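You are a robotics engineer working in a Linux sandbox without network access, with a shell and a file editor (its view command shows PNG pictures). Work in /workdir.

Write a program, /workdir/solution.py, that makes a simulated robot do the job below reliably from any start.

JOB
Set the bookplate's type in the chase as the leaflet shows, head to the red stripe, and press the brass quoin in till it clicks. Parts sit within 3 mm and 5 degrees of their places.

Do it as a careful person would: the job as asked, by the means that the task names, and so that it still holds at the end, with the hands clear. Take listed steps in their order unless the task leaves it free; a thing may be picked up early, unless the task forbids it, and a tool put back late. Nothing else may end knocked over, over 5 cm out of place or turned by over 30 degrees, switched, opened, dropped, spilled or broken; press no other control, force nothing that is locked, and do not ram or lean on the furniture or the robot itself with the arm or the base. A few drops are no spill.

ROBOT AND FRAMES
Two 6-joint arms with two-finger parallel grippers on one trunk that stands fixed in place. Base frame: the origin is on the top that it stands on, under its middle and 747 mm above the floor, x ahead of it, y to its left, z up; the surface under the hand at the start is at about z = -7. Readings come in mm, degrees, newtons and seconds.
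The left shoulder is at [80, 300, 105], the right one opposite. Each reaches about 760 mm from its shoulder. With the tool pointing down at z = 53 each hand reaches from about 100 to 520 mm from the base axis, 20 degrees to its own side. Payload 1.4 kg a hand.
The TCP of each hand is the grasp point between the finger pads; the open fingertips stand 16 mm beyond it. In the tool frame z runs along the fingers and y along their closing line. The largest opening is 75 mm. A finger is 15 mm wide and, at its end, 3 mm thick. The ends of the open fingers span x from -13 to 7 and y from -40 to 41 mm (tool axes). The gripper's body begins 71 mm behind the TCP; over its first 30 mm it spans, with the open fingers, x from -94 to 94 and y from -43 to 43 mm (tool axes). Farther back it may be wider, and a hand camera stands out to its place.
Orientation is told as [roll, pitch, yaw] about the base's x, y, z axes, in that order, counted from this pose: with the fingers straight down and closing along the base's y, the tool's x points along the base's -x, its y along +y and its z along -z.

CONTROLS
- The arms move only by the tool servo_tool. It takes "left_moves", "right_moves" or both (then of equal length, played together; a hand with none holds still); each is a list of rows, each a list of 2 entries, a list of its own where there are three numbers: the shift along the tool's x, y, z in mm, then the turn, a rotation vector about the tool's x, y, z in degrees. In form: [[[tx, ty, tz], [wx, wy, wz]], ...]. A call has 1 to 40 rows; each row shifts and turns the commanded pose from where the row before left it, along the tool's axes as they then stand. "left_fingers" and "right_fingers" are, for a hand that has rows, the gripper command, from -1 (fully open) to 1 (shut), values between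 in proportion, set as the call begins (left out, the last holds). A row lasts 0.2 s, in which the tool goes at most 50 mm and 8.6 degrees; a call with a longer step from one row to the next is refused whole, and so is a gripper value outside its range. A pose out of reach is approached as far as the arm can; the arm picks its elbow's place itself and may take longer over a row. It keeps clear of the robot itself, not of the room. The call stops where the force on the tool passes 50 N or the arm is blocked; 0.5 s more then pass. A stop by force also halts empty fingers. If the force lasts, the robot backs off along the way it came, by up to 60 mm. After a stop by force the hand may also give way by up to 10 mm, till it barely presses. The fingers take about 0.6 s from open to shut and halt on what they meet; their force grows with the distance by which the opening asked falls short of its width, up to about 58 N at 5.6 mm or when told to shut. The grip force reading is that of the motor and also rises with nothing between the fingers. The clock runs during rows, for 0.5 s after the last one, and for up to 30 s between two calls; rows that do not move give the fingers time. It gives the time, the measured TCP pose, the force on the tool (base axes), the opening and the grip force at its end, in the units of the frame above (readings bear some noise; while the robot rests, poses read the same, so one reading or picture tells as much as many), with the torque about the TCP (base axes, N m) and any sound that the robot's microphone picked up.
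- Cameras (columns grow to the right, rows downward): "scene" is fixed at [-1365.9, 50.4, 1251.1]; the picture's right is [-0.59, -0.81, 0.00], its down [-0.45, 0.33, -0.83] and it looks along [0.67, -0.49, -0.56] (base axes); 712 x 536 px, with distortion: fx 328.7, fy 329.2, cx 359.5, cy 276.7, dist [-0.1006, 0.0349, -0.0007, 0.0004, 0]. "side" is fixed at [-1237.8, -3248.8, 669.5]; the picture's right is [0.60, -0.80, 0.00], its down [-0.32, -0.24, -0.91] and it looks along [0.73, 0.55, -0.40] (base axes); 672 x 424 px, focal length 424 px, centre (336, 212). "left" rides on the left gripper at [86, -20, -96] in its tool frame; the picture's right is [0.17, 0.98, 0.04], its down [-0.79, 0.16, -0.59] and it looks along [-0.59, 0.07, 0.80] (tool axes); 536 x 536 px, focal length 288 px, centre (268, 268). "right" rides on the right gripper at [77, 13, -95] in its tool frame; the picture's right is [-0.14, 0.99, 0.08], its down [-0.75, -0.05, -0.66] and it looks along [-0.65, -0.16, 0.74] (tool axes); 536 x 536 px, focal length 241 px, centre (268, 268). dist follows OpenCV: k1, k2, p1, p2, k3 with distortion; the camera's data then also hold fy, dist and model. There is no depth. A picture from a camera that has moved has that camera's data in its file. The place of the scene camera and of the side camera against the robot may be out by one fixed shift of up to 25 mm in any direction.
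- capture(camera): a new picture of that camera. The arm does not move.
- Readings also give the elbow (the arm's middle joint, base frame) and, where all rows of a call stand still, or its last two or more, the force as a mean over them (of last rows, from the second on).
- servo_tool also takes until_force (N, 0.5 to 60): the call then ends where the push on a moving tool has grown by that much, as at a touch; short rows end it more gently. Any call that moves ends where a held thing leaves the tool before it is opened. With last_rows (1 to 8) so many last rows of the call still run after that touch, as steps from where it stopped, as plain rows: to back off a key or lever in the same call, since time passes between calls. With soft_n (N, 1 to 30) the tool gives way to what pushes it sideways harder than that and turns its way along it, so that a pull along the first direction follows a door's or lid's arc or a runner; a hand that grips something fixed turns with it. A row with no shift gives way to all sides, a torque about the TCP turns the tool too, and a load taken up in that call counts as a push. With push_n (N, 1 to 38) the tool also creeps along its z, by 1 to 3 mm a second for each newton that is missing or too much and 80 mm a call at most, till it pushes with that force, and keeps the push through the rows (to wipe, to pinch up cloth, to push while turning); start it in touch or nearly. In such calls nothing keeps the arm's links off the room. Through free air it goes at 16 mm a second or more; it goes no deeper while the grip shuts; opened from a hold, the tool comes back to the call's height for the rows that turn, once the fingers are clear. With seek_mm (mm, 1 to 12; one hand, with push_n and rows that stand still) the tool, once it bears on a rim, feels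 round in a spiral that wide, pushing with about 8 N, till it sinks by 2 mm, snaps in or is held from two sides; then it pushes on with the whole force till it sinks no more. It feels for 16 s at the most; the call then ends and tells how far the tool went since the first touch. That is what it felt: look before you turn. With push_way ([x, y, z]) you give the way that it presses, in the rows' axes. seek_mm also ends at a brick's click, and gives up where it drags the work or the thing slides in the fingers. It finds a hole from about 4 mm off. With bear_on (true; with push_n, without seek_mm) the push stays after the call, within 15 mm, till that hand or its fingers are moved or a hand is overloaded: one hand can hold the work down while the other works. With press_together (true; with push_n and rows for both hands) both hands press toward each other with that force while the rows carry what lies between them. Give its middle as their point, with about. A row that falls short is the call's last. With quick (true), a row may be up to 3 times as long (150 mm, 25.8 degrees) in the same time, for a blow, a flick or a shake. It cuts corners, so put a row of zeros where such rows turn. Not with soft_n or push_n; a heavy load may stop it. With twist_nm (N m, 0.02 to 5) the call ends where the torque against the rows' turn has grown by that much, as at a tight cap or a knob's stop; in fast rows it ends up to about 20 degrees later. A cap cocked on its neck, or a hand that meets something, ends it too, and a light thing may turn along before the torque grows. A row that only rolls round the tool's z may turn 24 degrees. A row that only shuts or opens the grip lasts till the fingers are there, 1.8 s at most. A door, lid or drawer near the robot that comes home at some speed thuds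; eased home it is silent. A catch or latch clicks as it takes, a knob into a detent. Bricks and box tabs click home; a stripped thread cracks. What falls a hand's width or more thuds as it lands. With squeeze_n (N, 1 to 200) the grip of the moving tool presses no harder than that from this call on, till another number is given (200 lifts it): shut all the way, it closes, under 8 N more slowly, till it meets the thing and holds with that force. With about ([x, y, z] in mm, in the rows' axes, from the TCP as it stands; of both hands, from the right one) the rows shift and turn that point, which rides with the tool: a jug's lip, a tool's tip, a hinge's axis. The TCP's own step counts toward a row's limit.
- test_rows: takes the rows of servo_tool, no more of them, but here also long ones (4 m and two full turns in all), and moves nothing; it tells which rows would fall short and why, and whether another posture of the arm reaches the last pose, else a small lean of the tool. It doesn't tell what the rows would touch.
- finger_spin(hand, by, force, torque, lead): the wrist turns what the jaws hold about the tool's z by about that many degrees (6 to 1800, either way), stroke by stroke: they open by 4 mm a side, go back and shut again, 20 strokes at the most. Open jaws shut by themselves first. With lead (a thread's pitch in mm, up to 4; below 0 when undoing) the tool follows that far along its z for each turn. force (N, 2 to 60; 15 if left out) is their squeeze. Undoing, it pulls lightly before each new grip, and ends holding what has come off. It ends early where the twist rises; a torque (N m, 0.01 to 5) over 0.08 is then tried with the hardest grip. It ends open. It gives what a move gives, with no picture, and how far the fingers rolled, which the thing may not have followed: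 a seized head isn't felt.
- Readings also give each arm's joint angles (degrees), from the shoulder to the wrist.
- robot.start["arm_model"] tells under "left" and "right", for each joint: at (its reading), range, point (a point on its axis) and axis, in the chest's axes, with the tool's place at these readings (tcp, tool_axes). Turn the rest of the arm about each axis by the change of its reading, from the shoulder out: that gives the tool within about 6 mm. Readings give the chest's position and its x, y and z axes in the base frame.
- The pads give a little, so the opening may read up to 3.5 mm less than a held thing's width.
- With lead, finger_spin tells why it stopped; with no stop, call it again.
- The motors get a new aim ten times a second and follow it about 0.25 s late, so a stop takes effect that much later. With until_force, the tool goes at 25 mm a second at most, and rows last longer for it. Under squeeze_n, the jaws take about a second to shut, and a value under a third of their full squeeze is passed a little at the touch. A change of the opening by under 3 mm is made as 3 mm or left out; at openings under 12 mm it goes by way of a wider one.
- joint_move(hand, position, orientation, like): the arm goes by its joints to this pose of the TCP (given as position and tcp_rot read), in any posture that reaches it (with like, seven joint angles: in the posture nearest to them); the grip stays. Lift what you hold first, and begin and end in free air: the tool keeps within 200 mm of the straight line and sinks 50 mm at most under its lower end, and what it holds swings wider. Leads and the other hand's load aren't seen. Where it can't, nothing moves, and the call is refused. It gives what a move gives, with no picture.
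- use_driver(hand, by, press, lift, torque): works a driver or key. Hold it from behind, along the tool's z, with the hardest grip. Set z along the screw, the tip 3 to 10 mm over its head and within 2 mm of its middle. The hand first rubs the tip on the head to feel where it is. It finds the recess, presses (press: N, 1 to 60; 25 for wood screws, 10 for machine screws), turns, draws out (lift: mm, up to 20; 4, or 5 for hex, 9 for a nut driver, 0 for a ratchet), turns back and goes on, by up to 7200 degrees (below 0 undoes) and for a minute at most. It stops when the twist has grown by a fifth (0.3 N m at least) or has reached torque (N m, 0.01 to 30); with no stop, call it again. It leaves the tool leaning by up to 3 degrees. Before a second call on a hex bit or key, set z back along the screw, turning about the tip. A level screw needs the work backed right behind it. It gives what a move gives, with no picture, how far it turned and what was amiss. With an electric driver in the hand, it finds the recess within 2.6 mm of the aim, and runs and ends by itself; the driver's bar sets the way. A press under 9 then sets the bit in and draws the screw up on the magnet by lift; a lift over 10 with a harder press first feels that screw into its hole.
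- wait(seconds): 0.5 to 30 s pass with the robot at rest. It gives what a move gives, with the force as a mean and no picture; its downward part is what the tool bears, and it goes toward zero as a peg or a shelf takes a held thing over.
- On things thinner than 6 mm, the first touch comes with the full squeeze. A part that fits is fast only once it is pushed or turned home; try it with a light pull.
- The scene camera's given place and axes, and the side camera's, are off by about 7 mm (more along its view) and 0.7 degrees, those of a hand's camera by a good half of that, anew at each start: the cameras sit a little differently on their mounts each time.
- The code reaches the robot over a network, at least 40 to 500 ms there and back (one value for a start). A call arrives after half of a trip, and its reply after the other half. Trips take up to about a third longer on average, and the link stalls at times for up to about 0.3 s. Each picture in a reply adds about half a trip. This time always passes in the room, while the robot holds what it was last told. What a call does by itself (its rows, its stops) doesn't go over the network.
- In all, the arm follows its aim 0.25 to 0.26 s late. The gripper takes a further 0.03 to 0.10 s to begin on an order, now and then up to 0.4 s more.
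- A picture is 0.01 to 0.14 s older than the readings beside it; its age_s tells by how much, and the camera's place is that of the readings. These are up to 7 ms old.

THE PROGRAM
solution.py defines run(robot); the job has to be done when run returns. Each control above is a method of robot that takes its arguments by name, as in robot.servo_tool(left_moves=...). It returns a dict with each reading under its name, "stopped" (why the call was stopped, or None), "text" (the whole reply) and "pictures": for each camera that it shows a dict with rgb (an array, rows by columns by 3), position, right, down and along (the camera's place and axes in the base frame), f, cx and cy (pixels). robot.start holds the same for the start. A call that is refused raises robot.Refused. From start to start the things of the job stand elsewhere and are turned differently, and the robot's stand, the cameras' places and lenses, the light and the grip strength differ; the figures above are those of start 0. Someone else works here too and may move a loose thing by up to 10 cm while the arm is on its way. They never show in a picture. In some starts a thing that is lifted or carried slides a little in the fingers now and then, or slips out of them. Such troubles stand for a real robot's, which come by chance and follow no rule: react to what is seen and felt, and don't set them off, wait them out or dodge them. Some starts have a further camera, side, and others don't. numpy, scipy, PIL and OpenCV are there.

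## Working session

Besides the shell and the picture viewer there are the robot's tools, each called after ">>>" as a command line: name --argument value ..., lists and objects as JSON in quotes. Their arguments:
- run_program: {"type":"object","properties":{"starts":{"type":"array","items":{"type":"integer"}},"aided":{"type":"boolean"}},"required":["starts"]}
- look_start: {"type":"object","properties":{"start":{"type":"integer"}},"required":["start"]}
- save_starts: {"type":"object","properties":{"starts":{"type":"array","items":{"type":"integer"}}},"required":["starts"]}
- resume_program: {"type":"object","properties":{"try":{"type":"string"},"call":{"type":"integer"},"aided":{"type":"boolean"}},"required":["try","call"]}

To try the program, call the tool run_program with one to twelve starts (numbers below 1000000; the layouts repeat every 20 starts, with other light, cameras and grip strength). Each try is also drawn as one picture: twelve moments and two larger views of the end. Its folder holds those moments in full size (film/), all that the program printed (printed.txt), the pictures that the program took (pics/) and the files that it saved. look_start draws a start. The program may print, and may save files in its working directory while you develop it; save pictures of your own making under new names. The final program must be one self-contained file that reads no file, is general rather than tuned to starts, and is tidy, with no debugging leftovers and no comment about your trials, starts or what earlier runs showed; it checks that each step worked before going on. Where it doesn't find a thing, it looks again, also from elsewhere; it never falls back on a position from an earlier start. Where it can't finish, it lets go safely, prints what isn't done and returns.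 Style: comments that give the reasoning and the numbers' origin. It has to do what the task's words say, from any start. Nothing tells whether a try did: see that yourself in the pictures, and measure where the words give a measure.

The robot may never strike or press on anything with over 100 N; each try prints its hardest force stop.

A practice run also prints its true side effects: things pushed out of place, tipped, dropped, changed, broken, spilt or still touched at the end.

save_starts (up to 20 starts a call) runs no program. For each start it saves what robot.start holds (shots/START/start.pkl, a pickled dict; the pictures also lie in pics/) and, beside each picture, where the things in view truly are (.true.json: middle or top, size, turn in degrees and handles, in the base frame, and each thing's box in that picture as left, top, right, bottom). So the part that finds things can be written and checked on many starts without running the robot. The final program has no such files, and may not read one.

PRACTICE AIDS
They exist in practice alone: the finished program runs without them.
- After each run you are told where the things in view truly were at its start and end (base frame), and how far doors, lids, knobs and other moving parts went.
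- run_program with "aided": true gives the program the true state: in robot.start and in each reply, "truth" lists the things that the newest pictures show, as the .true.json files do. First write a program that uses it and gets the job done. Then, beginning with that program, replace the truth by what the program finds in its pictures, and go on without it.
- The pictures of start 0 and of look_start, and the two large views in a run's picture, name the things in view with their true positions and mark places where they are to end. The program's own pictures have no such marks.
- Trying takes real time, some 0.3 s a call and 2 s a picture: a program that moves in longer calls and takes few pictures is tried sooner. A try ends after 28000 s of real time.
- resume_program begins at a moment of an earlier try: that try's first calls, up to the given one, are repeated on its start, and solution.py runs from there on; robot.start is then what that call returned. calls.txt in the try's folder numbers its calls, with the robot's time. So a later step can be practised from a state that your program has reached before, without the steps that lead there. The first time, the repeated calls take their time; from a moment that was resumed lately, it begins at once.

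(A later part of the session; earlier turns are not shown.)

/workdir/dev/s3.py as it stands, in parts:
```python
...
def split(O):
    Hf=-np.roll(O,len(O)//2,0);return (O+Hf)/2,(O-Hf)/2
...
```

>>> run_program --starts '[8012,8013,8014,8015,8016,8017,8018,8019,8005,8002]'

```text
start 8012: the program ran to its end; ended at 697 s after 448 calls; force stops 0; side effects: none; picture: runs/045_start8012/film.png
truly, at the start (base frame, mm): type chase middle [353.0, -40.0, 6.0], turned 38.0 degrees; star block middle [333.0, -268.0, 6.0], turned 169.0 degrees; letter e block middle [219.0, 157.0, 6.0], turned 55.0 degrees; letter x block middle [324.0, 289.0, 6.0], turned -163.0 degrees; star block middle [398.0, 274.0, 6.0], turned -107.0 degrees; letter l block middle [392.0, 181.0, 6.0], turned 79.0 degrees; letter i block middle [457.0, 324.0, 6.0], turned 40.0 degrees; letter b block middle [219.0, 227.0, 6.0], turned 71.0 degrees; letter r block middle [197.0, -152.0, 6.0], turned 159.0 degrees; letter i block middle [119.0, 105.0, 6.0], turned 24.0 degrees; letter s block middle [360.0, -202.0, 6.0], turned -126.0 degrees; wooden reglet middle [363.0, -406.0, 4.0], turned 150.0 degrees; metal furniture bar middle [131.0, 1.0, 4.0], turned -29.0 degrees; spring quoin middle [513.0, -305.0, 3.0], turned -42.0 degrees; letter f block middle [327.0, 214.0, 7.0], turned -50.0 degrees; letter p block middle [425.0, 119.0, 6.0], turned -131.0 degrees
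truly, at the end (base frame, mm): type chase middle [353.0, -40.0, 6.0], turned 38.0 degrees; star block middle [363.0, 13.0, 16.0], turned -142.0 degrees; letter e block middle [341.0, -4.0, 16.0], turned 38.0 degrees; letter x block middle [322.0, -19.0, 16.0], turned 38.0 degrees; star block middle [298.0, -37.0, 16.0], turned -142.0 degrees; letter l block middle [394.0, -14.0, 16.0], turned 38.0 degrees; letter i block middle [330.0, -63.0, 16.0], turned -142.0 degrees; letter b block middle [365.0, -36.0, 16.0], turned 38.0 degrees; letter r block middle [345.0, -51.0, 16.0], turned 38.0 degrees; letter i block middle [380.0, -24.0, 16.0], turned -142.0 degrees; letter s block middle [317.0, -74.0, 16.0], turned 38.0 degrees; wooden reglet middle [343.0, -27.0, 15.0], turned -142.0 degrees; metal furniture bar middle [370.0, -62.0, 15.0], turned -142.0 degrees; spring quoin middle [380.0, -75.0, 21.0], turned -142.0 degrees; glue bottle middle [210.0, -501.0, 83.0], turned 168.0 degrees; letter f block middle [327.0, 214.0, 7.0], turned -50.0 degrees

start 8013: the program ran to its end; ended at 991 s after 560 calls; force stops 0; side effects: none; picture: runs/045_start8013/film.png
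truly, at the start (base frame, mm): type chase middle [359.0, -9.0, 9.0], turned -175.0 degrees; star block middle [412.0, 381.0, 9.0], turned -100.0 degrees; letter e block middle [265.0, -219.0, 9.0], turned -172.0 degrees; letter x block middle [79.0, 142.0, 9.0], turned -123.0 degrees; star block middle [381.0, -193.0, 9.0], turned 135.0 degrees; letter i block middle [275.0, 266.0, 9.0], turned -17.0 degrees; letter b block middle [146.0, 41.0, 9.0], turned 156.0 degrees; letter r block middle [203.0, 250.0, 9.0], turned -81.0 degrees; letter i block middle [562.0, -231.0, 9.0], turned 102.0 degrees; letter s block middle [165.0, -216.0, 9.0], turned -85.0 degrees; wooden reglet middle [444.0, -238.0, 7.0], turned -170.0 degrees; metal furniture bar middle [516.0, -327.0, 7.0], turned 155.0 degrees; spring quoin middle [331.0, -359.0, 5.0], turned -8.0 degrees; letter p block middle [378.0, 193.0, 8.0], turned -47.0 degrees; letter f block middle [311.0, 159.0, 8.0], turned -62.0 degrees; linen cloth middle [409.0, -515.0, 18.0], its own corners [[379.0, -510.0, -3.0], [321.0, -600.0, 13.0], [526.0, -543.0, -3.0], [427.0, -448.0, -3.0]], 25% lying open
truly, at the end (base frame, mm): type chase middle [359.0, -9.0, 9.0], turned -175.0 degrees; star block middle [317.0, -53.0, 21.0], turned -175.0 degrees; letter e block middle [349.0, -51.0, 21.0], turned -175.0 degrees; letter x block middle [376.0, -48.0, 21.0], turned -175.0 degrees; star block middle [410.0, -45.0, 21.0], turned -175.0 degrees; letter l block middle [305.0, -9.0, 21.0], turned -175.0 degrees; letter i block middle [324.0, -7.0, 21.0], turned 5.0 degrees; letter b block middle [345.0, -5.0, 21.0], turned -175.0 degrees; letter r block middle [374.0, -3.0, 21.0], turned -175.0 degrees; letter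 i block middle [396.0, -1.0, 21.0], turned 5.0 degrees; letter s block middle [415.0, 1.0, 21.0], turned -175.0 degrees; wooden reglet middle [361.0, -27.0, 19.0], turned -175.0 degrees; metal furniture bar middle [357.0, 23.0, 19.0], turned -175.0 degrees; spring quoin middle [355.0, 41.0, 27.0], turned -175.0 degrees; letter f block middle [311.0, 159.0, 8.0], turned -62.0 degrees; letter p block middle [378.0, 193.0, 8.0], turned -47.0 degrees
Looking again, because the right arm stopped in row 6 (right hand): the held thing left the tool; the commanded pose is now the measured one.
Looking again, because the I is not where it was.
Looking again, because the I is not where it was.
Looking again, because the I is not where it was.

start 8014: the program ran to its end; ended at 1030 s after 564 calls; force stops 0; side effects: none; picture: runs/045_start8014/film.png
truly, at the start (base frame, mm): type chase middle [361.0, -59.0, 3.0], turned 179.0 degrees; star block middle [359.0, 353.0, 2.0], turned 41.0 degrees; letter e block middle [309.0, 201.0, 2.0], turned 73.0 degrees; letter x block middle [185.0, -239.0, 2.0], turned 45.0 degrees; star block middle [380.0, 109.0, 2.0], turned 89.0 degrees; letter b block middle [240.0, 82.0, 2.0], turned 141.0 degrees; letter r block middle [244.0, 139.0, 2.0], turned 83.0 degrees; letter s block middle [421.0, 457.0, 2.0], turned -107.0 degrees; wooden reglet middle [402.0, -292.0, 1.0], turned 18.0 degrees; metal furniture bar middle [288.0, -246.0, 1.0], turned 98.0 degrees; spring quoin middle [491.0, -199.0, -1.0], turned -129.0 degrees; letter f block middle [321.0, 306.0, 7.0], turned -118.0 degrees; letter p block middle [391.0, 227.0, 3.0], turned -99.0 degrees; linen cloth middle [276.0, -432.0, 12.0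], its own corners [[247.0, -421.0, -8.0], [171.0, -495.0, 7.0], [383.0, -486.0, -8.0], [309.0, -371.0, -8.0]], 25% lying open; bookplate leaflet middle [604.0, 86.0, 132.0], turned -97.0 degrees
truly, at the end (base frame, mm): type chase middle [361.0, -59.0, 3.0], turned 179.0 degrees; star block middle [318.0, -97.0, 13.0], turned -1.0 degrees; letter x block middle [373.0, -97.0, 13.0], turned 179.0 degrees; star block middle [404.0, -98.0, 13.0], turned -1.0 degrees; letter b block middle [349.0, -55.0, 13.0], turned 179.0 degrees; letter r block middle [375.0, -55.0, 13.0], turned 179.0 degrees; wooden reglet middle [361.0, -76.0, 12.0], turned -1.0 degrees; metal furniture bar middle [362.0, -30.0, 12.0], turned 179.0 degrees; spring quoin middle [362.0, -13.0, 19.0], turned -180.0 degrees; linen cloth middle [276.0, -432.0, 12.0], its own corners [[247.0, -421.0, -8.0], [171.0, -495.0, 7.0], [383.0, -486.0, -8.0], [309.0, -371.0, -8.0]], 25% lying open; letter f block middle [321.0, 306.0, 7.0], turned -118.0 degrees; letter p block middle [391.0, 227.0, 3.0], turned -99.0 degrees
Looking again, because the star is not where it was.
Looking again, because the I is not where it was.
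Looking again, because the left arm stopped in row 4 (left hand): the held thing left the tool; the commanded pose is now the measured one.

start 8015: the program ran to its end; ended at 1013 s after 561 calls; force stops 0; side effects: none; picture: runs/045_start8015/film.png
truly, at the start (base frame, mm): type chase middle [306.0, -68.0, 12.0], turned -75.0 degrees; star block middle [205.0, 57.0, 12.0], turned -158.0 degrees; letter e block middle [256.0, 111.0, 12.0], turned -92.0 degrees; letter x block middle [15.0, 168.0, 12.0], turned -76.0 degrees; star block middle [393.0, -298.0, 12.0], turned 0.0 degrees; letter b block middle [151.0, -63.0, 12.0], turned 116.0 degrees; letter r block middle [171.0, 141.0, 12.0], turned 7.0 degrees; letter i block middle [490.0, -427.0, 12.0], turned -46.0 degrees; letter s block middle [215.0, 249.0, 12.0], turned 159.0 degrees; wooden reglet middle [155.0, -195.0, 11.0], turned 106.0 degrees; metal furniture bar middle [380.0, -247.0, 11.0], turned -164.0 degrees; spring quoin middle [545.0, -288.0, 8.0], turned -45.0 degrees; letter p block middle [330.0, 138.0, 11.0], turned -123.0 degrees; bookplate leaflet middle [530.0, 62.0, 143.0], turned -79.0 degrees; glue bottle middle [170.0, -417.0, 87.0], turned 17.0 degrees; linen cloth middle [395.0, -539.0, 21.0], its own corners [[365.0, -537.0, 0.0], [316.0, -633.0, 16.0], [514.0, -555.0, 0.0], [406.0, -470.0, 0.0]], 25% lying open
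truly, at the end (base frame, mm): type chase middle [306.0, -68.0, 12.0], turned -75.0 degrees; star block middle [334.0, -12.0, 24.0], turned 105.0 degrees; letter e block middle [350.0, -71.0, 24.0], turned -75.0 degrees; letter x block middle [343.0, -45.0, 24.0], turned -75.0 degrees; star block middle [358.0, -103.0, 24.0], turned 105.0 degrees; letter l block middle [315.0, -122.0, 24.0], turned -75.0 degrees; letter i block middle [292.0, -33.0, 24.0], turned 105.0 degrees; letter b block middle [305.0, -83.0, 24.0], turned -75.0 degrees; letter r block middle [298.0, -55.0, 24.0], turned -75.0 degrees; letter i block middle [310.0, -103.0, 24.0], turned 105.0 degrees; letter s block middle [287.0, -14.0, 24.0], turned -75.0 degrees; wooden reglet middle [324.0, -63.0, 22.0], turned -75.0 degrees; metal furniture bar middle [275.0, -76.0, 22.0], turned 105.0 degrees; spring quoin middle [257.0, -81.0, 30.0], turned -76.0 degrees; glue bottle middle [170.0, -417.0, 87.0], turned 17.0 degrees; letter p block middle [330.0, 138.0, 11.0], turned -123.0 degrees
Looking again, because the right arm stopped in row 5 (right hand): the held thing left the tool; the commanded pose is now the measured one.
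Looking again, because the left arm stopped in row 26 (left hand): the held thing left the tool; the commanded pose is now the measured one.

start 8016: the program ran to its end; ended at 919 s after 538 calls; force stops 0; side effects: none; picture: runs/045_start8016/film.png
truly, at the start (base frame, mm): type chase middle [288.0, 115.0, 7.0], turned -114.0 degrees; star block middle [281.0, -155.0, 6.0], turned 63.0 degrees; letter e block middle [88.0, 162.0, 6.0], turned 91.0 degrees; letter x block middle [11.0, 436.0, 6.0], turned -35.0 degrees; star block middle [241.0, 577.0, 6.0], turned 69.0 degrees; letter l block middle [273.0, 408.0, 6.0], turned -151.0 degrees; letter i block middle [164.0, -87.0, 6.0], turned 166.0 degrees; letter r block middle [215.0, 275.0, 6.0], turned 94.0 degrees; letter i block middle [141.0, 3.0, 6.0], turned 113.0 degrees; letter s block middle [60.0, -147.0, 6.0], turned 160.0 degrees; wooden reglet middle [483.0, -140.0, 5.0], turned -79.0 degrees; metal furniture bar middle [324.0, -59.0, 5.0], turned -166.0 degrees; spring quoin middle [389.0, -158.0, 3.0], turned -155.0 degrees; letter p block middle [339.0, 278.0, 7.0], turned -98.0 degrees; bookplate leaflet middle [519.0, 167.0, 118.0], turned -88.0 degrees; linen cloth middle [262.0, -353.0, 16.0], its own corners [[233.0, -345.0, -4.0], [165.0, -427.0, 12.0], [375.0, -394.0, -4.0], [288.0, -288.0, -4.0]], 25% lying open
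truly, at the end (base frame, mm): type chase middle [289.0, 115.0, 7.0], turned -114.0 degrees; star block middle [339.0, 139.0, 17.0], turned -114.0 degrees; letter e block middle [317.0, 89.0, 17.0], turned -114.0 degrees; letter x block middle [327.0, 111.0, 17.0], turned -114.0 degrees; star block middle [305.0, 63.0, 17.0], turned -114.0 degrees; letter l block middle [265.0, 73.0, 17.0], turned -114.0 degrees; letter i block middle [272.0, 88.0, 17.0], turned 66.0 degrees; letter b block middle [280.0, 106.0, 17.0], turned -114.0 degrees; letter r block middle [290.0, 129.0, 17.0], turned -114.0 degrees; letter i block middle [298.0, 147.0, 17.0], turned 66.0 degrees; letter s block middle [305.0, 162.0, 17.0], turned -114.0 degrees; wooden reglet middle [303.0, 109.0, 15.0], turned -114.0 degrees; metal furniture bar middle [263.0, 127.0, 15.0], turned 66.0 degrees; spring quoin middle [248.0, 133.0, 22.0], turned -114.0 degrees; linen cloth middle [262.0, -353.0, 16.0], its own corners [[233.0, -345.0, -4.0], [165.0, -427.0, 12.0], [375.0, -394.0, -4.0], [288.0, -288.0, -4.0]], 25% lying open; letter f block middle [218.0, 423.0, 7.0], turned -91.0 degrees
Looking again, because the E is not where it was.

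start 8017: the program ran to its end; ended at 857 s after 472 calls; force stops 0; side effects: none; picture: runs/045_start8017/film.png
truly, at the start (base frame, mm): type chase middle [381.0, 0.0, 12.0], turned -105.0 degrees; star block middle [430.0, 318.0, 12.0], turned 92.0 degrees; letter x block middle [433.0, 238.0, 12.0], turned -36.0 degrees; letter i block middle [301.0, 357.0, 12.0], turned 92.0 degrees; letter b block middle [567.0, 375.0, 12.0], turned 169.0 degrees; letter r block middle [519.0, -311.0, 12.0], turned -136.0 degrees; letter i block middle [483.0, -372.0, 12.0], turned -10.0 degrees; letter s block middle [464.0, 188.0, 12.0], turned -16.0 degrees; wooden reglet middle [383.0, -166.0, 10.0], turned 9.0 degrees; metal furniture bar middle [273.0, -324.0, 10.0], turned 152.0 degrees; spring quoin middle [394.0, -272.0, 8.0], turned 88.0 degrees; letter f block middle [325.0, 291.0, 16.0], turned -65.0 degrees; letter p block middle [379.0, 180.0, 11.0], turned -150.0 degrees; marble bookend middle [398.0, 509.0, 67.0], turned 157.0 degrees; linen cloth middle [322.0, -481.0, 21.0], its own corners [[293.0, -471.0, 0.0], [222.0, -551.0, 16.0], [433.0, -527.0, 0.0], [351.0, -417.0, 0.0]], 25% lying open; glue bottle middle [611.0, -481.0, 87.0], turned 89.0 degrees
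truly, at the end (base frame, mm): type chase middle [381.0, 0.0, 12.0], turned -105.0 degrees; star block middle [434.0, 36.0, 24.0], turned 75.0 degrees; letter e block middle [417.0, -24.0, 24.0], turned -105.0 degrees; letter x block middle [425.0, 3.0, 24.0], turned -105.0 degrees; star block middle [409.0, -55.0, 24.0], turned 75.0 degrees; letter l block middle [363.0, -51.0, 24.0], turned -105.0 degrees; letter i block middle [368.0, -32.0, 24.0], turned -105.0 degrees; letter b block middle [373.0, -12.0, 24.0], turned -105.0 degrees; letter r block middle [381.0, 16.0, 24.0], turned -105.0 degrees; letter i block middle [387.0, 38.0, 24.0], turned 75.0 degrees; letter s block middle [392.0, 56.0, 24.0], turned -105.0 degrees; wooden reglet middle [399.0, -4.0, 22.0], turned 75.0 degrees; metal furniture bar middle [351.0, 10.0, 22.0], turned -105.0 degrees; spring quoin middle [333.0, 14.0, 30.0], turned -105.0 degrees; linen cloth middle [322.0, -481.0, 21.0], its own corners [[293.0, -471.0, 0.0], [222.0, -551.0, 16.0], [433.0, -527.0, 0.0], [351.0, -417.0, 0.0]], 25% lying open; marble bookend middle [398.0, 509.0, 67.0], turned 157.0 degrees
Looking again, because the I is not where it was.
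Looking again, because the right arm stopped in row 9 (right hand): the held thing left the tool; the commanded pose is now the measured one.

start 8018: the program ran to its end; ended at 825 s after 469 calls; force stops 0; side effects: none; picture: runs/045_start8018/film.png
truly, at the start (base frame, mm): type chase middle [342.0, -20.0, 3.0], turned -175.0 degrees; star block middle [367.0, 260.0, 2.0], turned 16.0 degrees; letter e block middle [177.0, 286.0, 2.0], turned 134.0 degrees; star block middle [328.0, 145.0, 2.0], turned -115.0 degrees; letter l block middle [387.0, 340.0, 2.0], turned -14.0 degrees; letter i block middle [257.0, 150.0, 2.0], turned -75.0 degrees; letter b block middle [313.0, 306.0, 2.0], turned -151.0 degrees; letter r block middle [144.0, -34.0, 2.0], turned 80.0 degrees; letter i block middle [497.0, -229.0, 2.0], turned -13.0 degrees; letter s block middle [114.0, -122.0, 2.0], turned -161.0 degrees; wooden reglet middle [258.0, -311.0, 1.0], turned 178.0 degrees; metal furniture bar middle [289.0, -255.0, 1.0], turned 0.0 degrees; spring quoin middle [418.0, -255.0, -1.0], turned -88.0 degrees; letter p block middle [392.0, 203.0, 5.0], turned -173.0 degrees; letter f block middle [288.0, 254.0, 1.0], turned -86.0 degrees; linen cloth middle [327.0, -458.0, 11.0], its own corners [[298.0, -451.0, -9.0], [232.0, -535.0, 7.0], [441.0, -496.0, -9.0], [351.0, -392.0, -9.0]], 25% lying open
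truly, at the end (base frame, mm): type chase middle [342.0, -20.0, 3.0], turned -175.0 degrees; star block middle [392.0, -56.0, 14.0], turned 5.0 degrees; letter e block middle [332.0, -62.0, 14.0], turned -175.0 degrees; letter x block middle [359.0, -59.0, 14.0], turned -175.0 degrees; star block middle [300.0, -64.0, 14.0], turned -175.0 degrees; letter l block middle [289.0, -20.0, 14.0], turned -175.0 degrees; letter i block middle [379.0, -13.0, 14.0], turned 5.0 degrees; letter b block middle [329.0, -17.0, 14.0], turned -175.0 degrees; letter r block middle [357.0, -15.0, 14.0], turned -175.0 degrees; letter i block middle [308.0, -19.0, 14.0], turned 5.0 degrees; letter s block middle [397.0, -11.0, 14.0], turned -175.0 degrees; wooden reglet middle [345.0, -38.0, 12.0], turned -175.0 degrees; metal furniture bar middle [340.0, 11.0, 12.0], turned 5.0 degrees; spring quoin middle [338.0, 29.0, 20.0], turned 5.0 degrees; letter f block middle [288.0, 254.0, 1.0], turned -86.0 degrees; linen cloth middle [327.0, -458.0, 11.0], its own corners [[298.0, -451.0, -9.0], [232.0, -535.0, 7.0], [441.0, -496.0, -9.0], [351.0, -392.0, -9.0]], 25% lying open
Looking again, because the bar is not where it was.

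start 8019: the program ran to its end; ended at 859 s after 494 calls; force stops 0; side effects: none; picture: runs/045_start8019/film.png
truly, at the start (base frame, mm): type chase middle [295.0, -48.0, 11.0], turned -85.0 degrees; star block middle [239.0, -202.0, 11.0], turned -119.0 degrees; letter e block middle [302.0, -348.0, 11.0], turned 63.0 degrees; letter x block middle [212.0, 303.0, 11.0], turned -14.0 degrees; star block middle [322.0, 232.0, 11.0], turned 70.0 degrees; letter l block middle [180.0, 80.0, 11.0], turned 81.0 degrees; letter i block middle [384.0, -313.0, 11.0], turned 161.0 degrees; letter b block middle [346.0, 285.0, 11.0], turned -57.0 degrees; letter r block middle [108.0, 43.0, 11.0], turned 101.0 degrees; letter i block middle [301.0, 76.0, 11.0], turned 104.0 degrees; letter s block middle [448.0, 323.0, 11.0], turned 88.0 degrees; wooden reglet middle [134.0, -111.0, 9.0], turned -100.0 degrees; metal furniture bar middle [362.0, -240.0, 9.0], turned -10.0 degrees; spring quoin middle [254.0, -401.0, 7.0], turned -175.0 degrees; letter f block middle [264.0, 202.0, 10.0], turned -92.0 degrees; letter p block middle [388.0, 128.0, 10.0], turned -123.0 degrees
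truly, at the end (base frame, mm): type chase middle [295.0, -48.0, 11.0], turned -85.0 degrees; star block middle [328.0, -2.0, 21.0], turned -85.0 degrees; letter e block middle [333.0, -57.0, 21.0], turned -85.0 degrees; letter x block middle [331.0, -33.0, 21.0], turned -85.0 degrees; star block middle [336.0, -87.0, 21.0], turned -85.0 degrees; letter l block middle [295.0, -98.0, 21.0], turned -85.0 degrees; letter i block middle [287.0, -14.0, 21.0], turned -85.0 degrees; letter b block middle [292.0, -61.0, 21.0], turned -85.0 degrees; letter r block middle [289.0, -35.0, 21.0], turned -85.0 degrees; letter i block middle [293.0, -80.0, 21.0], turned 95.0 degrees; letter s block middle [286.0, 2.0, 21.0], turned -85.0 degrees; wooden reglet middle [311.0, -46.0, 20.0], turned -85.0 degrees; metal furniture bar middle [266.0, -50.0, 20.0], turned 95.0 degrees; spring quoin middle [249.0, -52.0, 27.0], turned -85.0 degrees; letter f block middle [264.0, 202.0, 10.0], turned -92.0 degrees; linen cloth middle [265.0, -529.0, 20.0], its own corners [[237.0, -518.0, 0.0], [161.0, -594.0, 16.0], [373.0, -581.0, 0.0], [297.0, -467.0, 0.0]], 25% lying open
Looking again, because the right arm stopped in row 8 (right hand): the held thing left the tool; the commanded pose is now the measured one.

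start 8005: the program ran to its end; ended at 855 s after 519 calls; force stops 0; side effects: none; picture: runs/045_start8005/film.png
truly, at the start (base frame, mm): type chase middle [358.0, 73.0, 3.0], turned 174.0 degrees; star block middle [218.0, 340.0, 3.0], turned 122.0 degrees; letter e block middle [170.0, 191.0, 3.0], turned -116.0 degrees; letter x block middle [174.0, -216.0, 3.0], turned 154.0 degrees; star block middle [172.0, 291.0, 3.0], turned -92.0 degrees; letter l block middle [341.0, -64.0, 3.0], turned 163.0 degrees; letter i block middle [441.0, 456.0, 3.0], turned 23.0 degrees; letter b block middle [196.0, 107.0, 3.0], turned 22.0 degrees; letter r block middle [135.0, 399.0, 3.0], turned 150.0 degrees; letter i block middle [318.0, -253.0, 3.0], turned 62.0 degrees; letter s block middle [367.0, 366.0, 3.0], turned 170.0 degrees; wooden reglet middle [400.0, -164.0, 2.0], turned -94.0 degrees; metal furniture bar middle [194.0, -99.0, 2.0], turned 131.0 degrees; spring quoin middle [620.0, -131.0, -1.0], turned 136.0 degrees; letter p block middle [404.0, 238.0, 8.0], turned -137.0 degrees; linen cloth middle [326.0, -387.0, 12.0], its own corners [[297.0, -378.0, -9.0], [228.0, -460.0, 7.0], [439.0, -430.0, -9.0], [353.0, -322.0, -9.0]], 25% lying open
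truly, at the end (base frame, mm): type chase middle [358.0, 73.0, 3.0], turned 174.0 degrees; star block middle [306.0, 36.0, 15.0], turned 174.0 degrees; letter e block middle [339.0, 33.0, 15.0], turned 174.0 degrees; letter x block middle [367.0, 30.0, 15.0], turned 174.0 degrees; star block middle [401.0, 26.0, 15.0], turned 174.0 degrees; letter l block middle [303.0, 83.0, 15.0], turned 174.0 degrees; letter i block middle [323.0, 81.0, 15.0], turned -6.0 degrees; letter b block middle [344.0, 79.0, 15.0], turned 174.0 degrees; letter r block middle [373.0, 76.0, 15.0], turned 174.0 degrees; letter i block middle [396.0, 73.0, 15.0], turned -6.0 degrees; letter s block middle [415.0, 71.0, 15.0], turned 174.0 degrees; wooden reglet middle [356.0, 54.0, 13.0], turned -6.0 degrees; metal furniture bar middle [361.0, 105.0, 13.0], turned 174.0 degrees; spring quoin middle [363.0, 124.0, 21.0], turned -7.0 degrees; letter f block middle [288.0, 382.0, 3.0], turned -67.0 degrees; linen cloth middle [326.0, -387.0, 12.0], its own corners [[297.0, -378.0, -9.0], [228.0, -460.0, 7.0], [439.0, -430.0, -9.0], [353.0, -322.0, -9.0]], 25% lying open
Looking again, because the right arm stopped in row 6 (right hand): the held thing left the tool; the commanded pose is now the measured one.

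start 8002: the program ran to its end; ended at 846 s after 476 calls; force stops 0; side effects: none; picture: runs/045_start8002/film.png
truly, at the start (base frame, mm): type chase middle [357.0, -32.0, 10.0], turned 167.0 degrees; star block middle [367.0, 95.0, 10.0], turned 162.0 degrees; letter e block middle [445.0, -280.0, 10.0], turned -85.0 degrees; letter x block middle [333.0, 321.0, 10.0], turned -74.0 degrees; star block middle [246.0, -159.0, 10.0], turned -38.0 degrees; letter l block middle [525.0, 222.0, 10.0], turned 178.0 degrees; letter i block middle [234.0, 73.0, 10.0], turned 155.0 degrees; letter b block middle [285.0, 189.0, 10.0], turned 78.0 degrees; letter r block middle [481.0, -328.0, 10.0], turned 8.0 degrees; letter s block middle [531.0, 322.0, 10.0], turned 65.0 degrees; wooden reglet middle [144.0, -223.0, 8.0], turned 143.0 degrees; metal furniture bar middle [299.0, -248.0, 8.0], turned -103.0 degrees; spring quoin middle [407.0, -201.0, 6.0], turned -51.0 degrees; letter f block middle [447.0, 259.0, 15.0], turned -102.0 degrees; letter p block middle [397.0, 192.0, 11.0], turned -45.0 degrees; linen cloth middle [224.0, -435.0, 19.0], its own corners [[198.0, -420.0, -1.0], [110.0, -482.0, 15.0], [322.0, -505.0, -1.0], [266.0, -380.0, -1.0]], 25% lying open
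truly, at the end (base frame, mm): type chase middle [357.0, -32.0, 10.0], turned 167.0 degrees; star block middle [307.0, -59.0, 21.0], turned 167.0 degrees; letter e block middle [336.0, -66.0, 21.0], turned 167.0 degrees; letter x block middle [361.0, -72.0, 21.0], turned 167.0 degrees; star block middle [392.0, -79.0, 21.0], turned -13.0 degrees; letter l block middle [310.0, -16.0, 21.0], turned 167.0 degrees; letter i block middle [327.0, -20.0, 21.0], turned -13.0 degrees; letter b block middle [346.0, -25.0, 21.0], turned 167.0 degrees; letter r block middle [372.0, -31.0, 21.0], turned 167.0 degrees; letter i block middle [392.0, -36.0, 21.0], turned 167.0 degrees; letter s block middle [409.0, -40.0, 21.0], turned 167.0 degrees; wooden reglet middle [354.0, -48.0, 19.0], turned -13.0 degrees; metal furniture bar middle [365.0, -3.0, 19.0], turned -13.0 degrees; spring quoin middle [368.0, 14.0, 26.0], turned -14.0 degrees; linen cloth middle [224.0, -435.0, 19.0], its own corners [[198.0, -420.0, -1.0], [110.0, -482.0, 15.0], [322.0, -505.0, -1.0], [266.0, -380.0, -1.0]], 25% lying open; letter p block middle [397.0, 192.0, 11.0], turned -45.0 degrees
```

```bash
cd /workdir && cmp solution.py dev/final_d.py && echo same; wc -l solution.py; cd dev && python3 last.py 045; ls -la pics/last.png; cat last.py; ls /workdir
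```

```text
same
2485 solution.py
-rw-r--r-- 1 agent agent 2481867 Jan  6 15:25 pics/last.png
import sys,glob,cv2,numpy as np
tiles=[]
for d in sorted(glob.glob(f'/workdir/runs/{sys.argv[1]}_*')):
    best=None
    for p in sorted(glob.glob(d+'/pics/*.png'),key=lambda p:int(p.split('/')[-1].split('_')[0]))[-2:]:
        im=cv2.imread(p); f=im.astype(float)
        red=((f[...,2]>1.6*f[...,1])&(f[...,2]>1.6*f[...,0])&(f[...,2]>70))
        n=red.sum()
        if best is None or n>best[0]: best=(n,im,red)
    n,im,red=best
    ys,xs=np.nonzero(red); cx,cy=(int(np.median(xs)),int(np.median(ys))) if n else (268,268)
    r=150; cx=min(max(cx,r),im.shape[1]-r); cy=min(max(cy,r),im.shape[0]-r)
    t=cv2.resize(im[cy-r:cy+r,cx-r:cx+r],(400,400),interpolation=cv2.INTER_CUBIC)
    cv2.putText(t,d.split('start')[-1],(5,22),0,0.8,(0,255,255),2); tiles.append(t)
while len(tiles)%4: tiles.append(0*tiles[0])
cv2.imwrite('/workdir/dev/pics/last.png',np.vstack([np.hstack(tiles[i:i+4]) for i in range(0,len(tiles),4)]))
dev
pics
runs
shots
solution.py
start0
```

View /workdir/dev/pics/last.png

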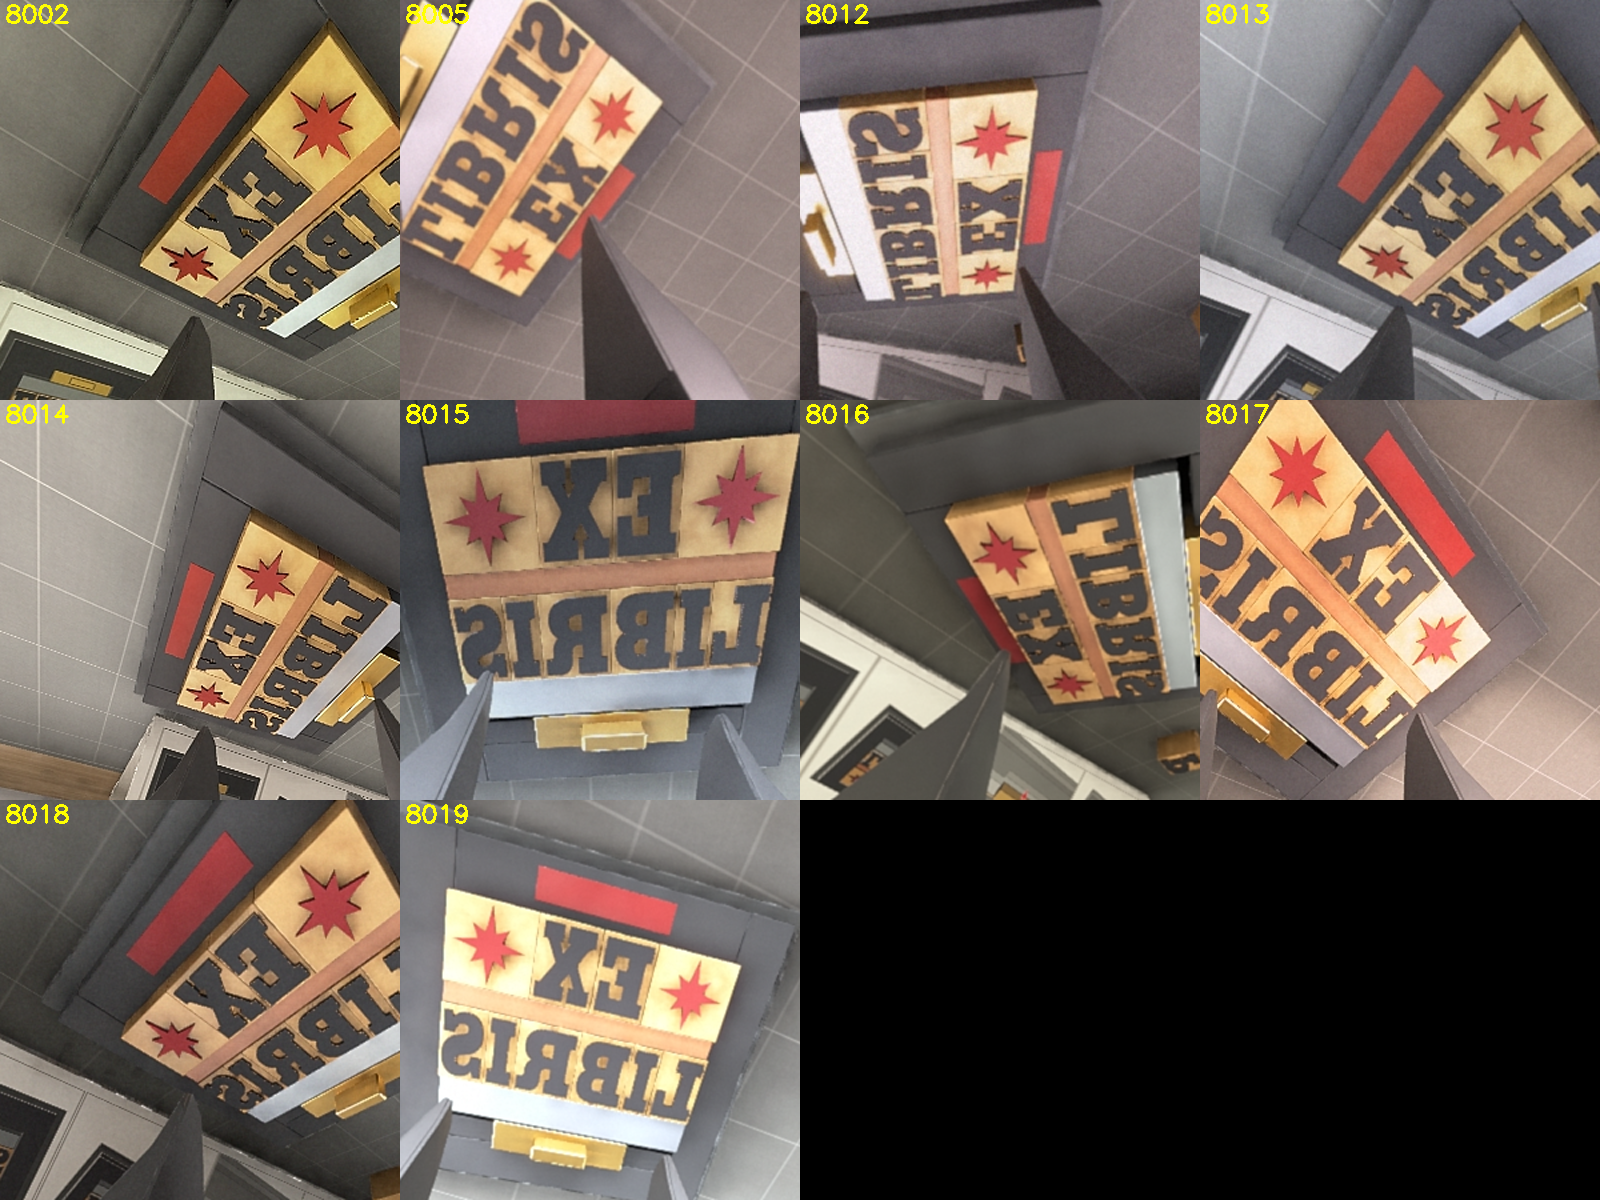

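```bash
cd /workdir && ls -d runs/045*; ls runs/045*8014*; sed -n 1,140p solution.py
```

```text
runs/045_start8002
runs/045_start8005
runs/045_start8012
runs/045_start8013
runs/045_start8014
runs/045_start8015
runs/045_start8016
runs/045_start8017
runs/045_start8018
runs/045_start8019
calls.txt
film
film.png
pics
printed.txt
solution.py
"""Set the bookplate's type in the chase as the leaflet shows it, and lock it with the quoin.

The parts fit to a millimetre, while the arms' readings are some millimetres and degrees out. So:
- The ruling of the cutting mat tells each hand camera where it truly is; that calibrates the arms.
- The chase and the parts are found by fitting wire models to edges, and letters are read by their outlines.
- A planner chooses arm and grip. Where no one grip leads into the chase, the part goes by way of the mat.
- The last millimetres are felt: the soft arm presses each part against a wall or its neighbour.
- Each step is checked in a picture. After a trouble the hand backs off, looks round, and goes on from what it sees.
"""

import collections
import contextlib
import copy
import functools
import itertools

import cv2
import numpy as np
from scipy import fft, ndimage
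from scipy.optimize import least_squares
from scipy.spatial.transform import Rotation


class Trouble(Exception):
    """A step did not work. Whoever catches this looks again (at the spot, or else under the hand) and tries anew."""

    def __init__(self, message, spot=None):
        super().__init__(message)
        self.spot = spot


class NoWay(Trouble):
    """A step could not be planned, so nothing has moved."""


# A picture with too little in it can also leave a fit without a solution; a new look mends that too.
MISHAPS = (Trouble, ValueError, IndexError, ArithmeticError, cv2.error)


# ======================================================================================
# Poses: 4 x 4 matrices, mm and degrees. "World" is the base frame with z = 0 on the mat.
# ======================================================================================

def turn(axis, degrees):
    """Turn about x (0), y (1) or z (2); an array of angles gives an array of poses."""
    angle = np.radians(degrees)
    pose = np.zeros(np.shape(angle) + (4, 4))
    i, j = (axis + 1) % 3, (axis + 2) % 3
    pose[..., 3, 3] = pose[..., axis, axis] = 1
    pose[..., i, i] = pose[..., j, j] = np.cos(angle)
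    pose[..., j, i] = np.sin(angle)
    pose[..., i, j] = -pose[..., j, i]
    return pose


def shift(x=0.0, y=0.0, z=0.0):
    pose = np.eye(4)
    pose[:3, 3] = x, y, z
    return pose


def flat(x, y, z, yaw):
    return shift(x, y, z) @ turn(2, yaw)


def raised(pose, height):
    return shift(z=height) @ pose


def from_vector(vector):
    """Pose from a shift (3 numbers) and a rotation vector (3 numbers)."""
    pose = shift(*vector[:3])
    pose[:3, :3] = cv2.Rodrigues(np.radians(np.asarray(vector[3:6], float)))[0]
    return pose


def to_vector(pose):
    return np.r_[pose[:3, 3], Rotation.from_matrix(pose[:3, :3]).as_rotvec(degrees=True)]


inv = np.linalg.inv


def norm(vectors):
    return np.linalg.norm(vectors, axis=-1)


def carry(pose, points):
    """Points given in the pose's own axes, expressed in its parent's."""
    return np.asarray(points, float) @ pose[:3, :3].T + pose[:3, 3]


def carry_each(poses, points):
    return points @ poses[:, :3, :3].transpose(0, 2, 1) + poses[:, None, :3, 3]


def yaw_of(pose):
    return np.degrees(np.arctan2(pose[1, 0], pose[0, 0]))


def wrap(value, period=360.0):
    return (value + period / 2) % period - period / 2


def apart(a, b):
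    """Distance and angle between two poses."""
    step = to_vector(inv(a) @ b)
    return norm(step[:3]), norm(step[3:])


def between(a, b, mm, degrees):
    """Poses along the straight way from a to b (without a), in steps no longer than given."""
    step = to_vector(inv(a) @ b)
    count = int(max(1, np.ceil(norm(step[:3]) / mm), np.ceil(norm(step[3:]) / degrees)))
    return [a @ from_vector(step * (i + 1) / count) for i in range(count)]


# ======================================================================================
# Kinematics. The lengths are those of robot.start["arm_model"] with the upper arm
# upright, the forearm level and the tool down. Both arms use the same signs here.
# ======================================================================================

SIDE = {"left": 1, "right": -1}
TOOL_DOWN = np.diag([-1.0, 1.0, -1.0, 1.0])
SHOULDER_OUT, UPPER_ARM, FOREARM, WRIST_LINK = 20.0, 264.0, (245.0, 0.0, 60.0), 74.0
WRIST_TO_TCP = (-44.0, 0.0, -166.3)
# The ranges of arm_model, less a degree; the first joint never needs to face backward.
JOINT_RANGE = np.array([[-135, 135], [-87, 117], [15, 174], [-87, 87], [-87, 87], [-117, 117]], float)


def foot_of(side):
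    return np.array([60.0, 300.0 * SIDE[side], 105.0])


def link_poses(side, joints):
    """Frames at shoulder, elbow, both wrist joints and TCP, for one or many postures."""
    q = np.moveaxis(np.asarray(joints, float), -1, 0)
    shoulder = shift(*foot_of(side)) @ turn(2, q[0]) @ shift(SHOULDER_OUT) @ turn(1, q[1])
    elbow = shoulder @ shift(z=UPPER_ARM) @ turn(1, q[2] - 90)
    pitch = elbow @ shift(*FOREARM) @ turn(1, q[3] - 90)
```

```bash
cd /workdir && cat runs/045_start8014/printed.txt | tail -30; ls runs/045_start8014/pics | tail -12; cmp runs/045_start8014/solution.py solution.py && echo same_solution
python3 - <<'E'
import glob,cv2,numpy as np
ps=sorted(glob.glob('/workdir/runs/045_start8014/pics/*.png'),key=lambda p:int(p.split('/')[-1].split('_')[0]))[-4:]
print(ps)
t=[cv2.resize(cv2.imread(p),(900,900),interpolation=cv2.INTER_CUBIC) for p in ps]
cv2.imwrite('/workdir/dev/pics/last8014.png',np.vstack([np.hstack(t[:2]),np.hstack(t[2:])]))
E
```

```text
Looking again, because the star is not where it was.
Looking again, because the I is not where it was.
Looking again, because the left arm stopped in row 4 (left hand): the held thing left the tool; the commanded pose is now the measured one.
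603_right.json
603_right.png
605_right.json
605_right.png
608_right.json
608_right.png
611_right.json
611_right.png
613_right.json
613_right.png
615_right.json
615_right.png
same_solution
['/workdir/runs/045_start8014/pics/608_right.png', '/workdir/runs/045_start8014/pics/611_right.png', '/workdir/runs/045_start8014/pics/613_right.png', '/workdir/runs/045_start8014/pics/615_right.png']
```

View /workdir/dev/pics/last8014.png

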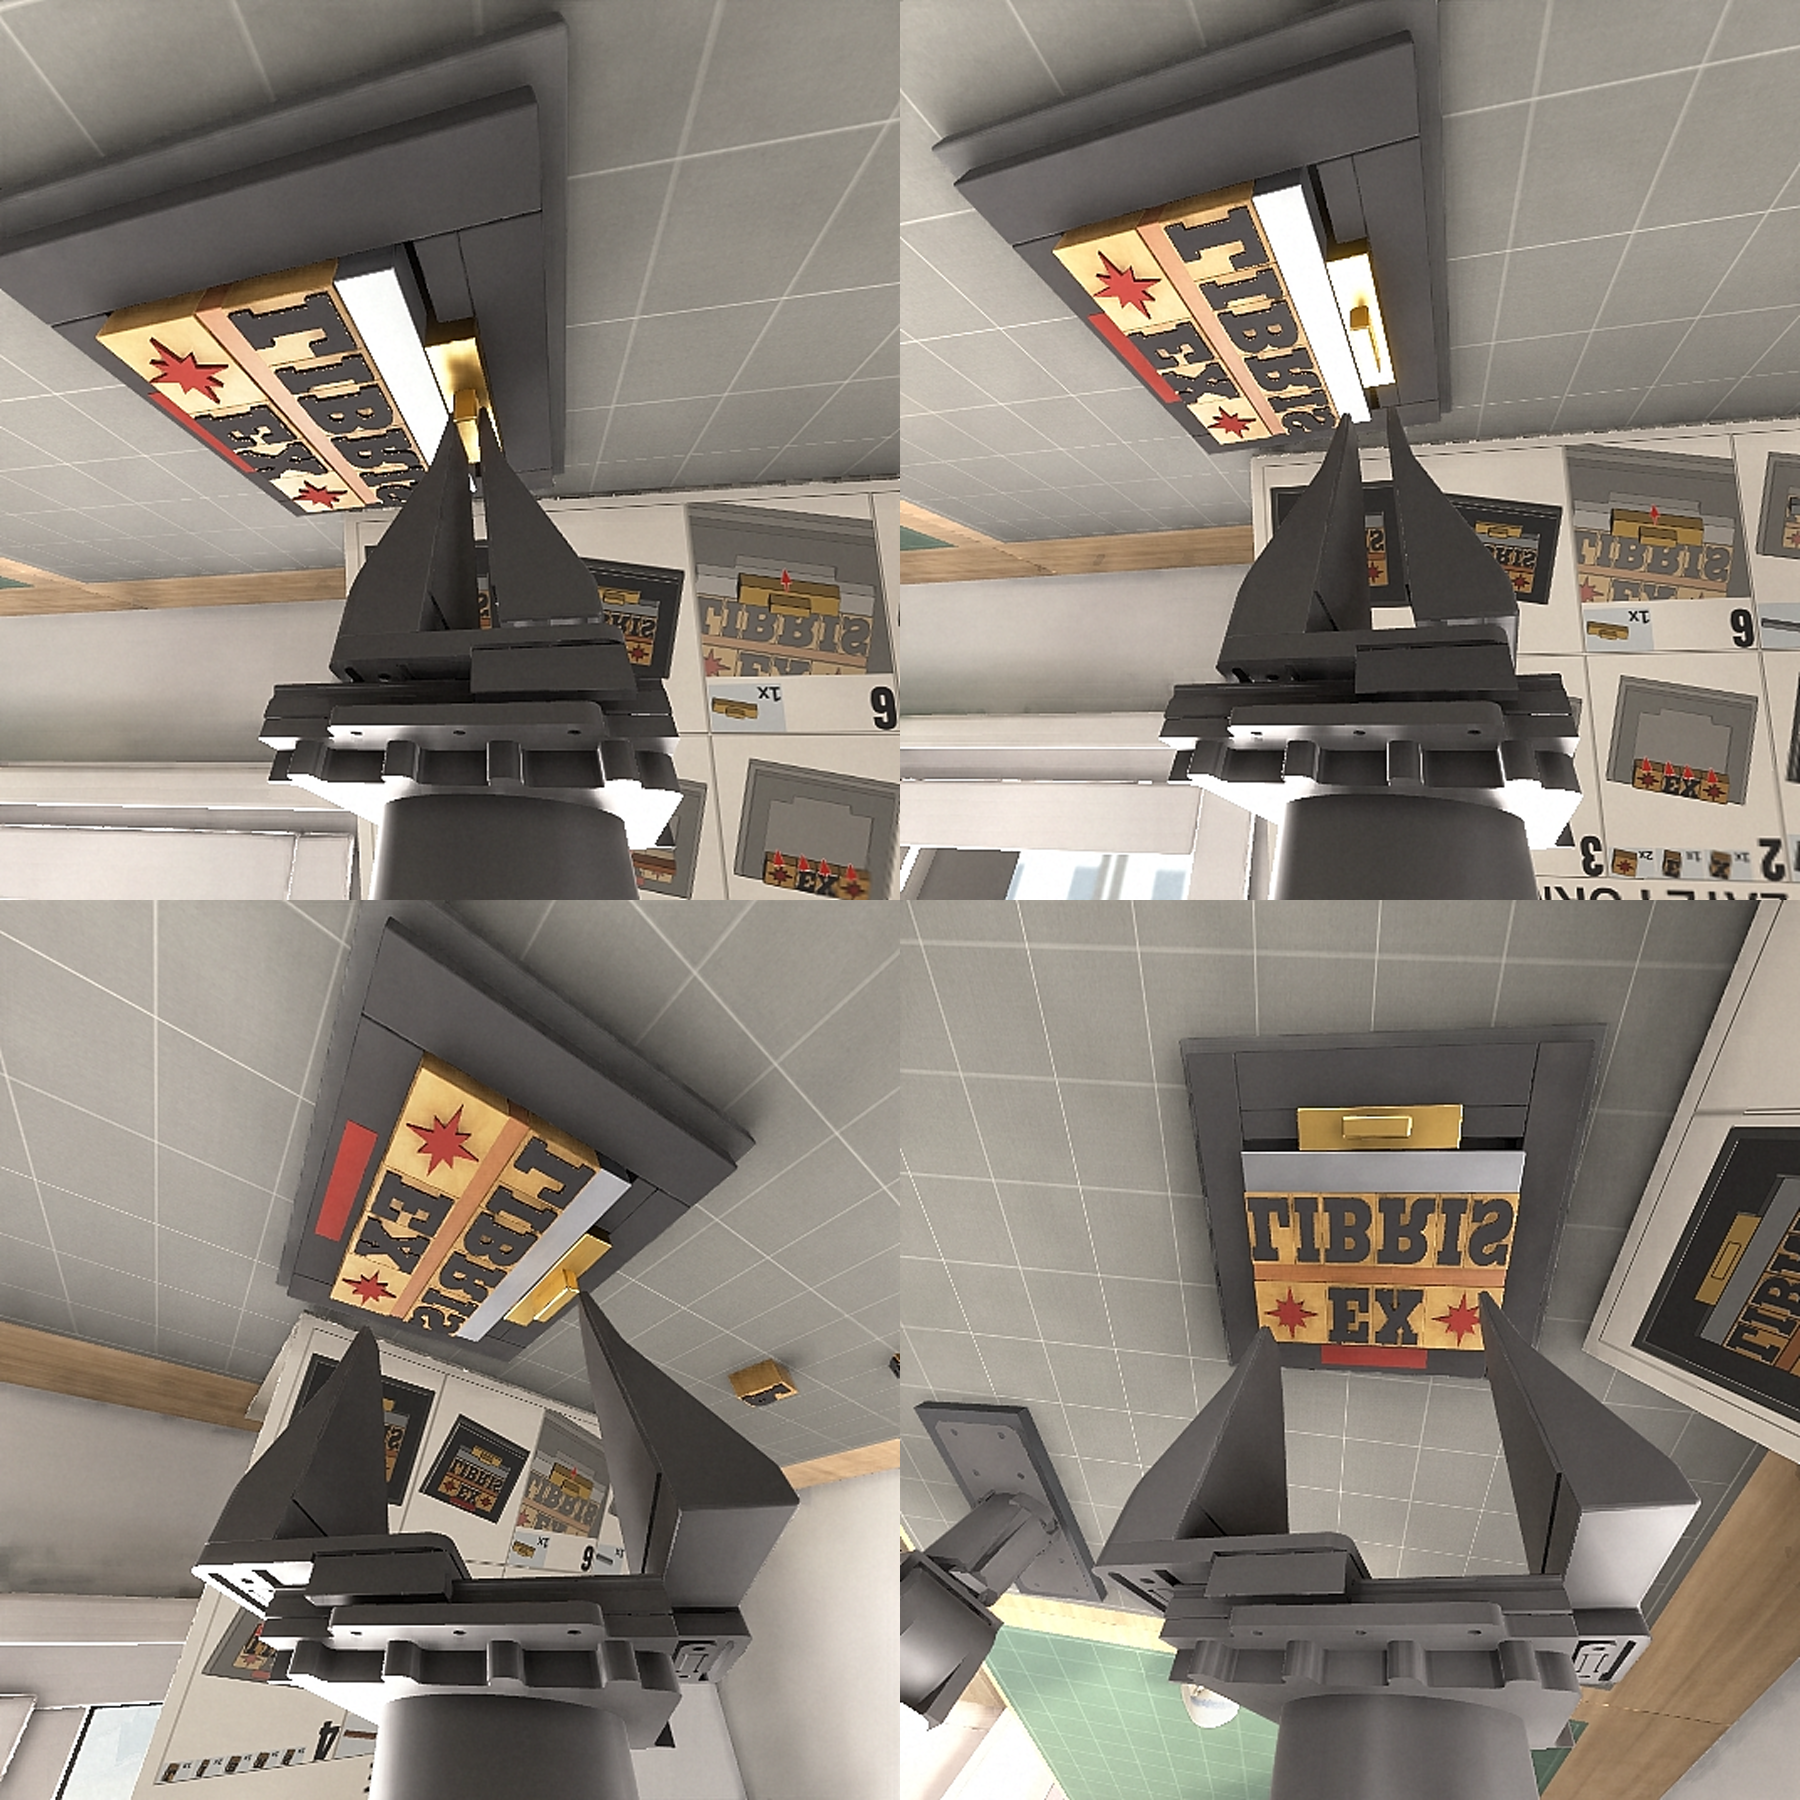

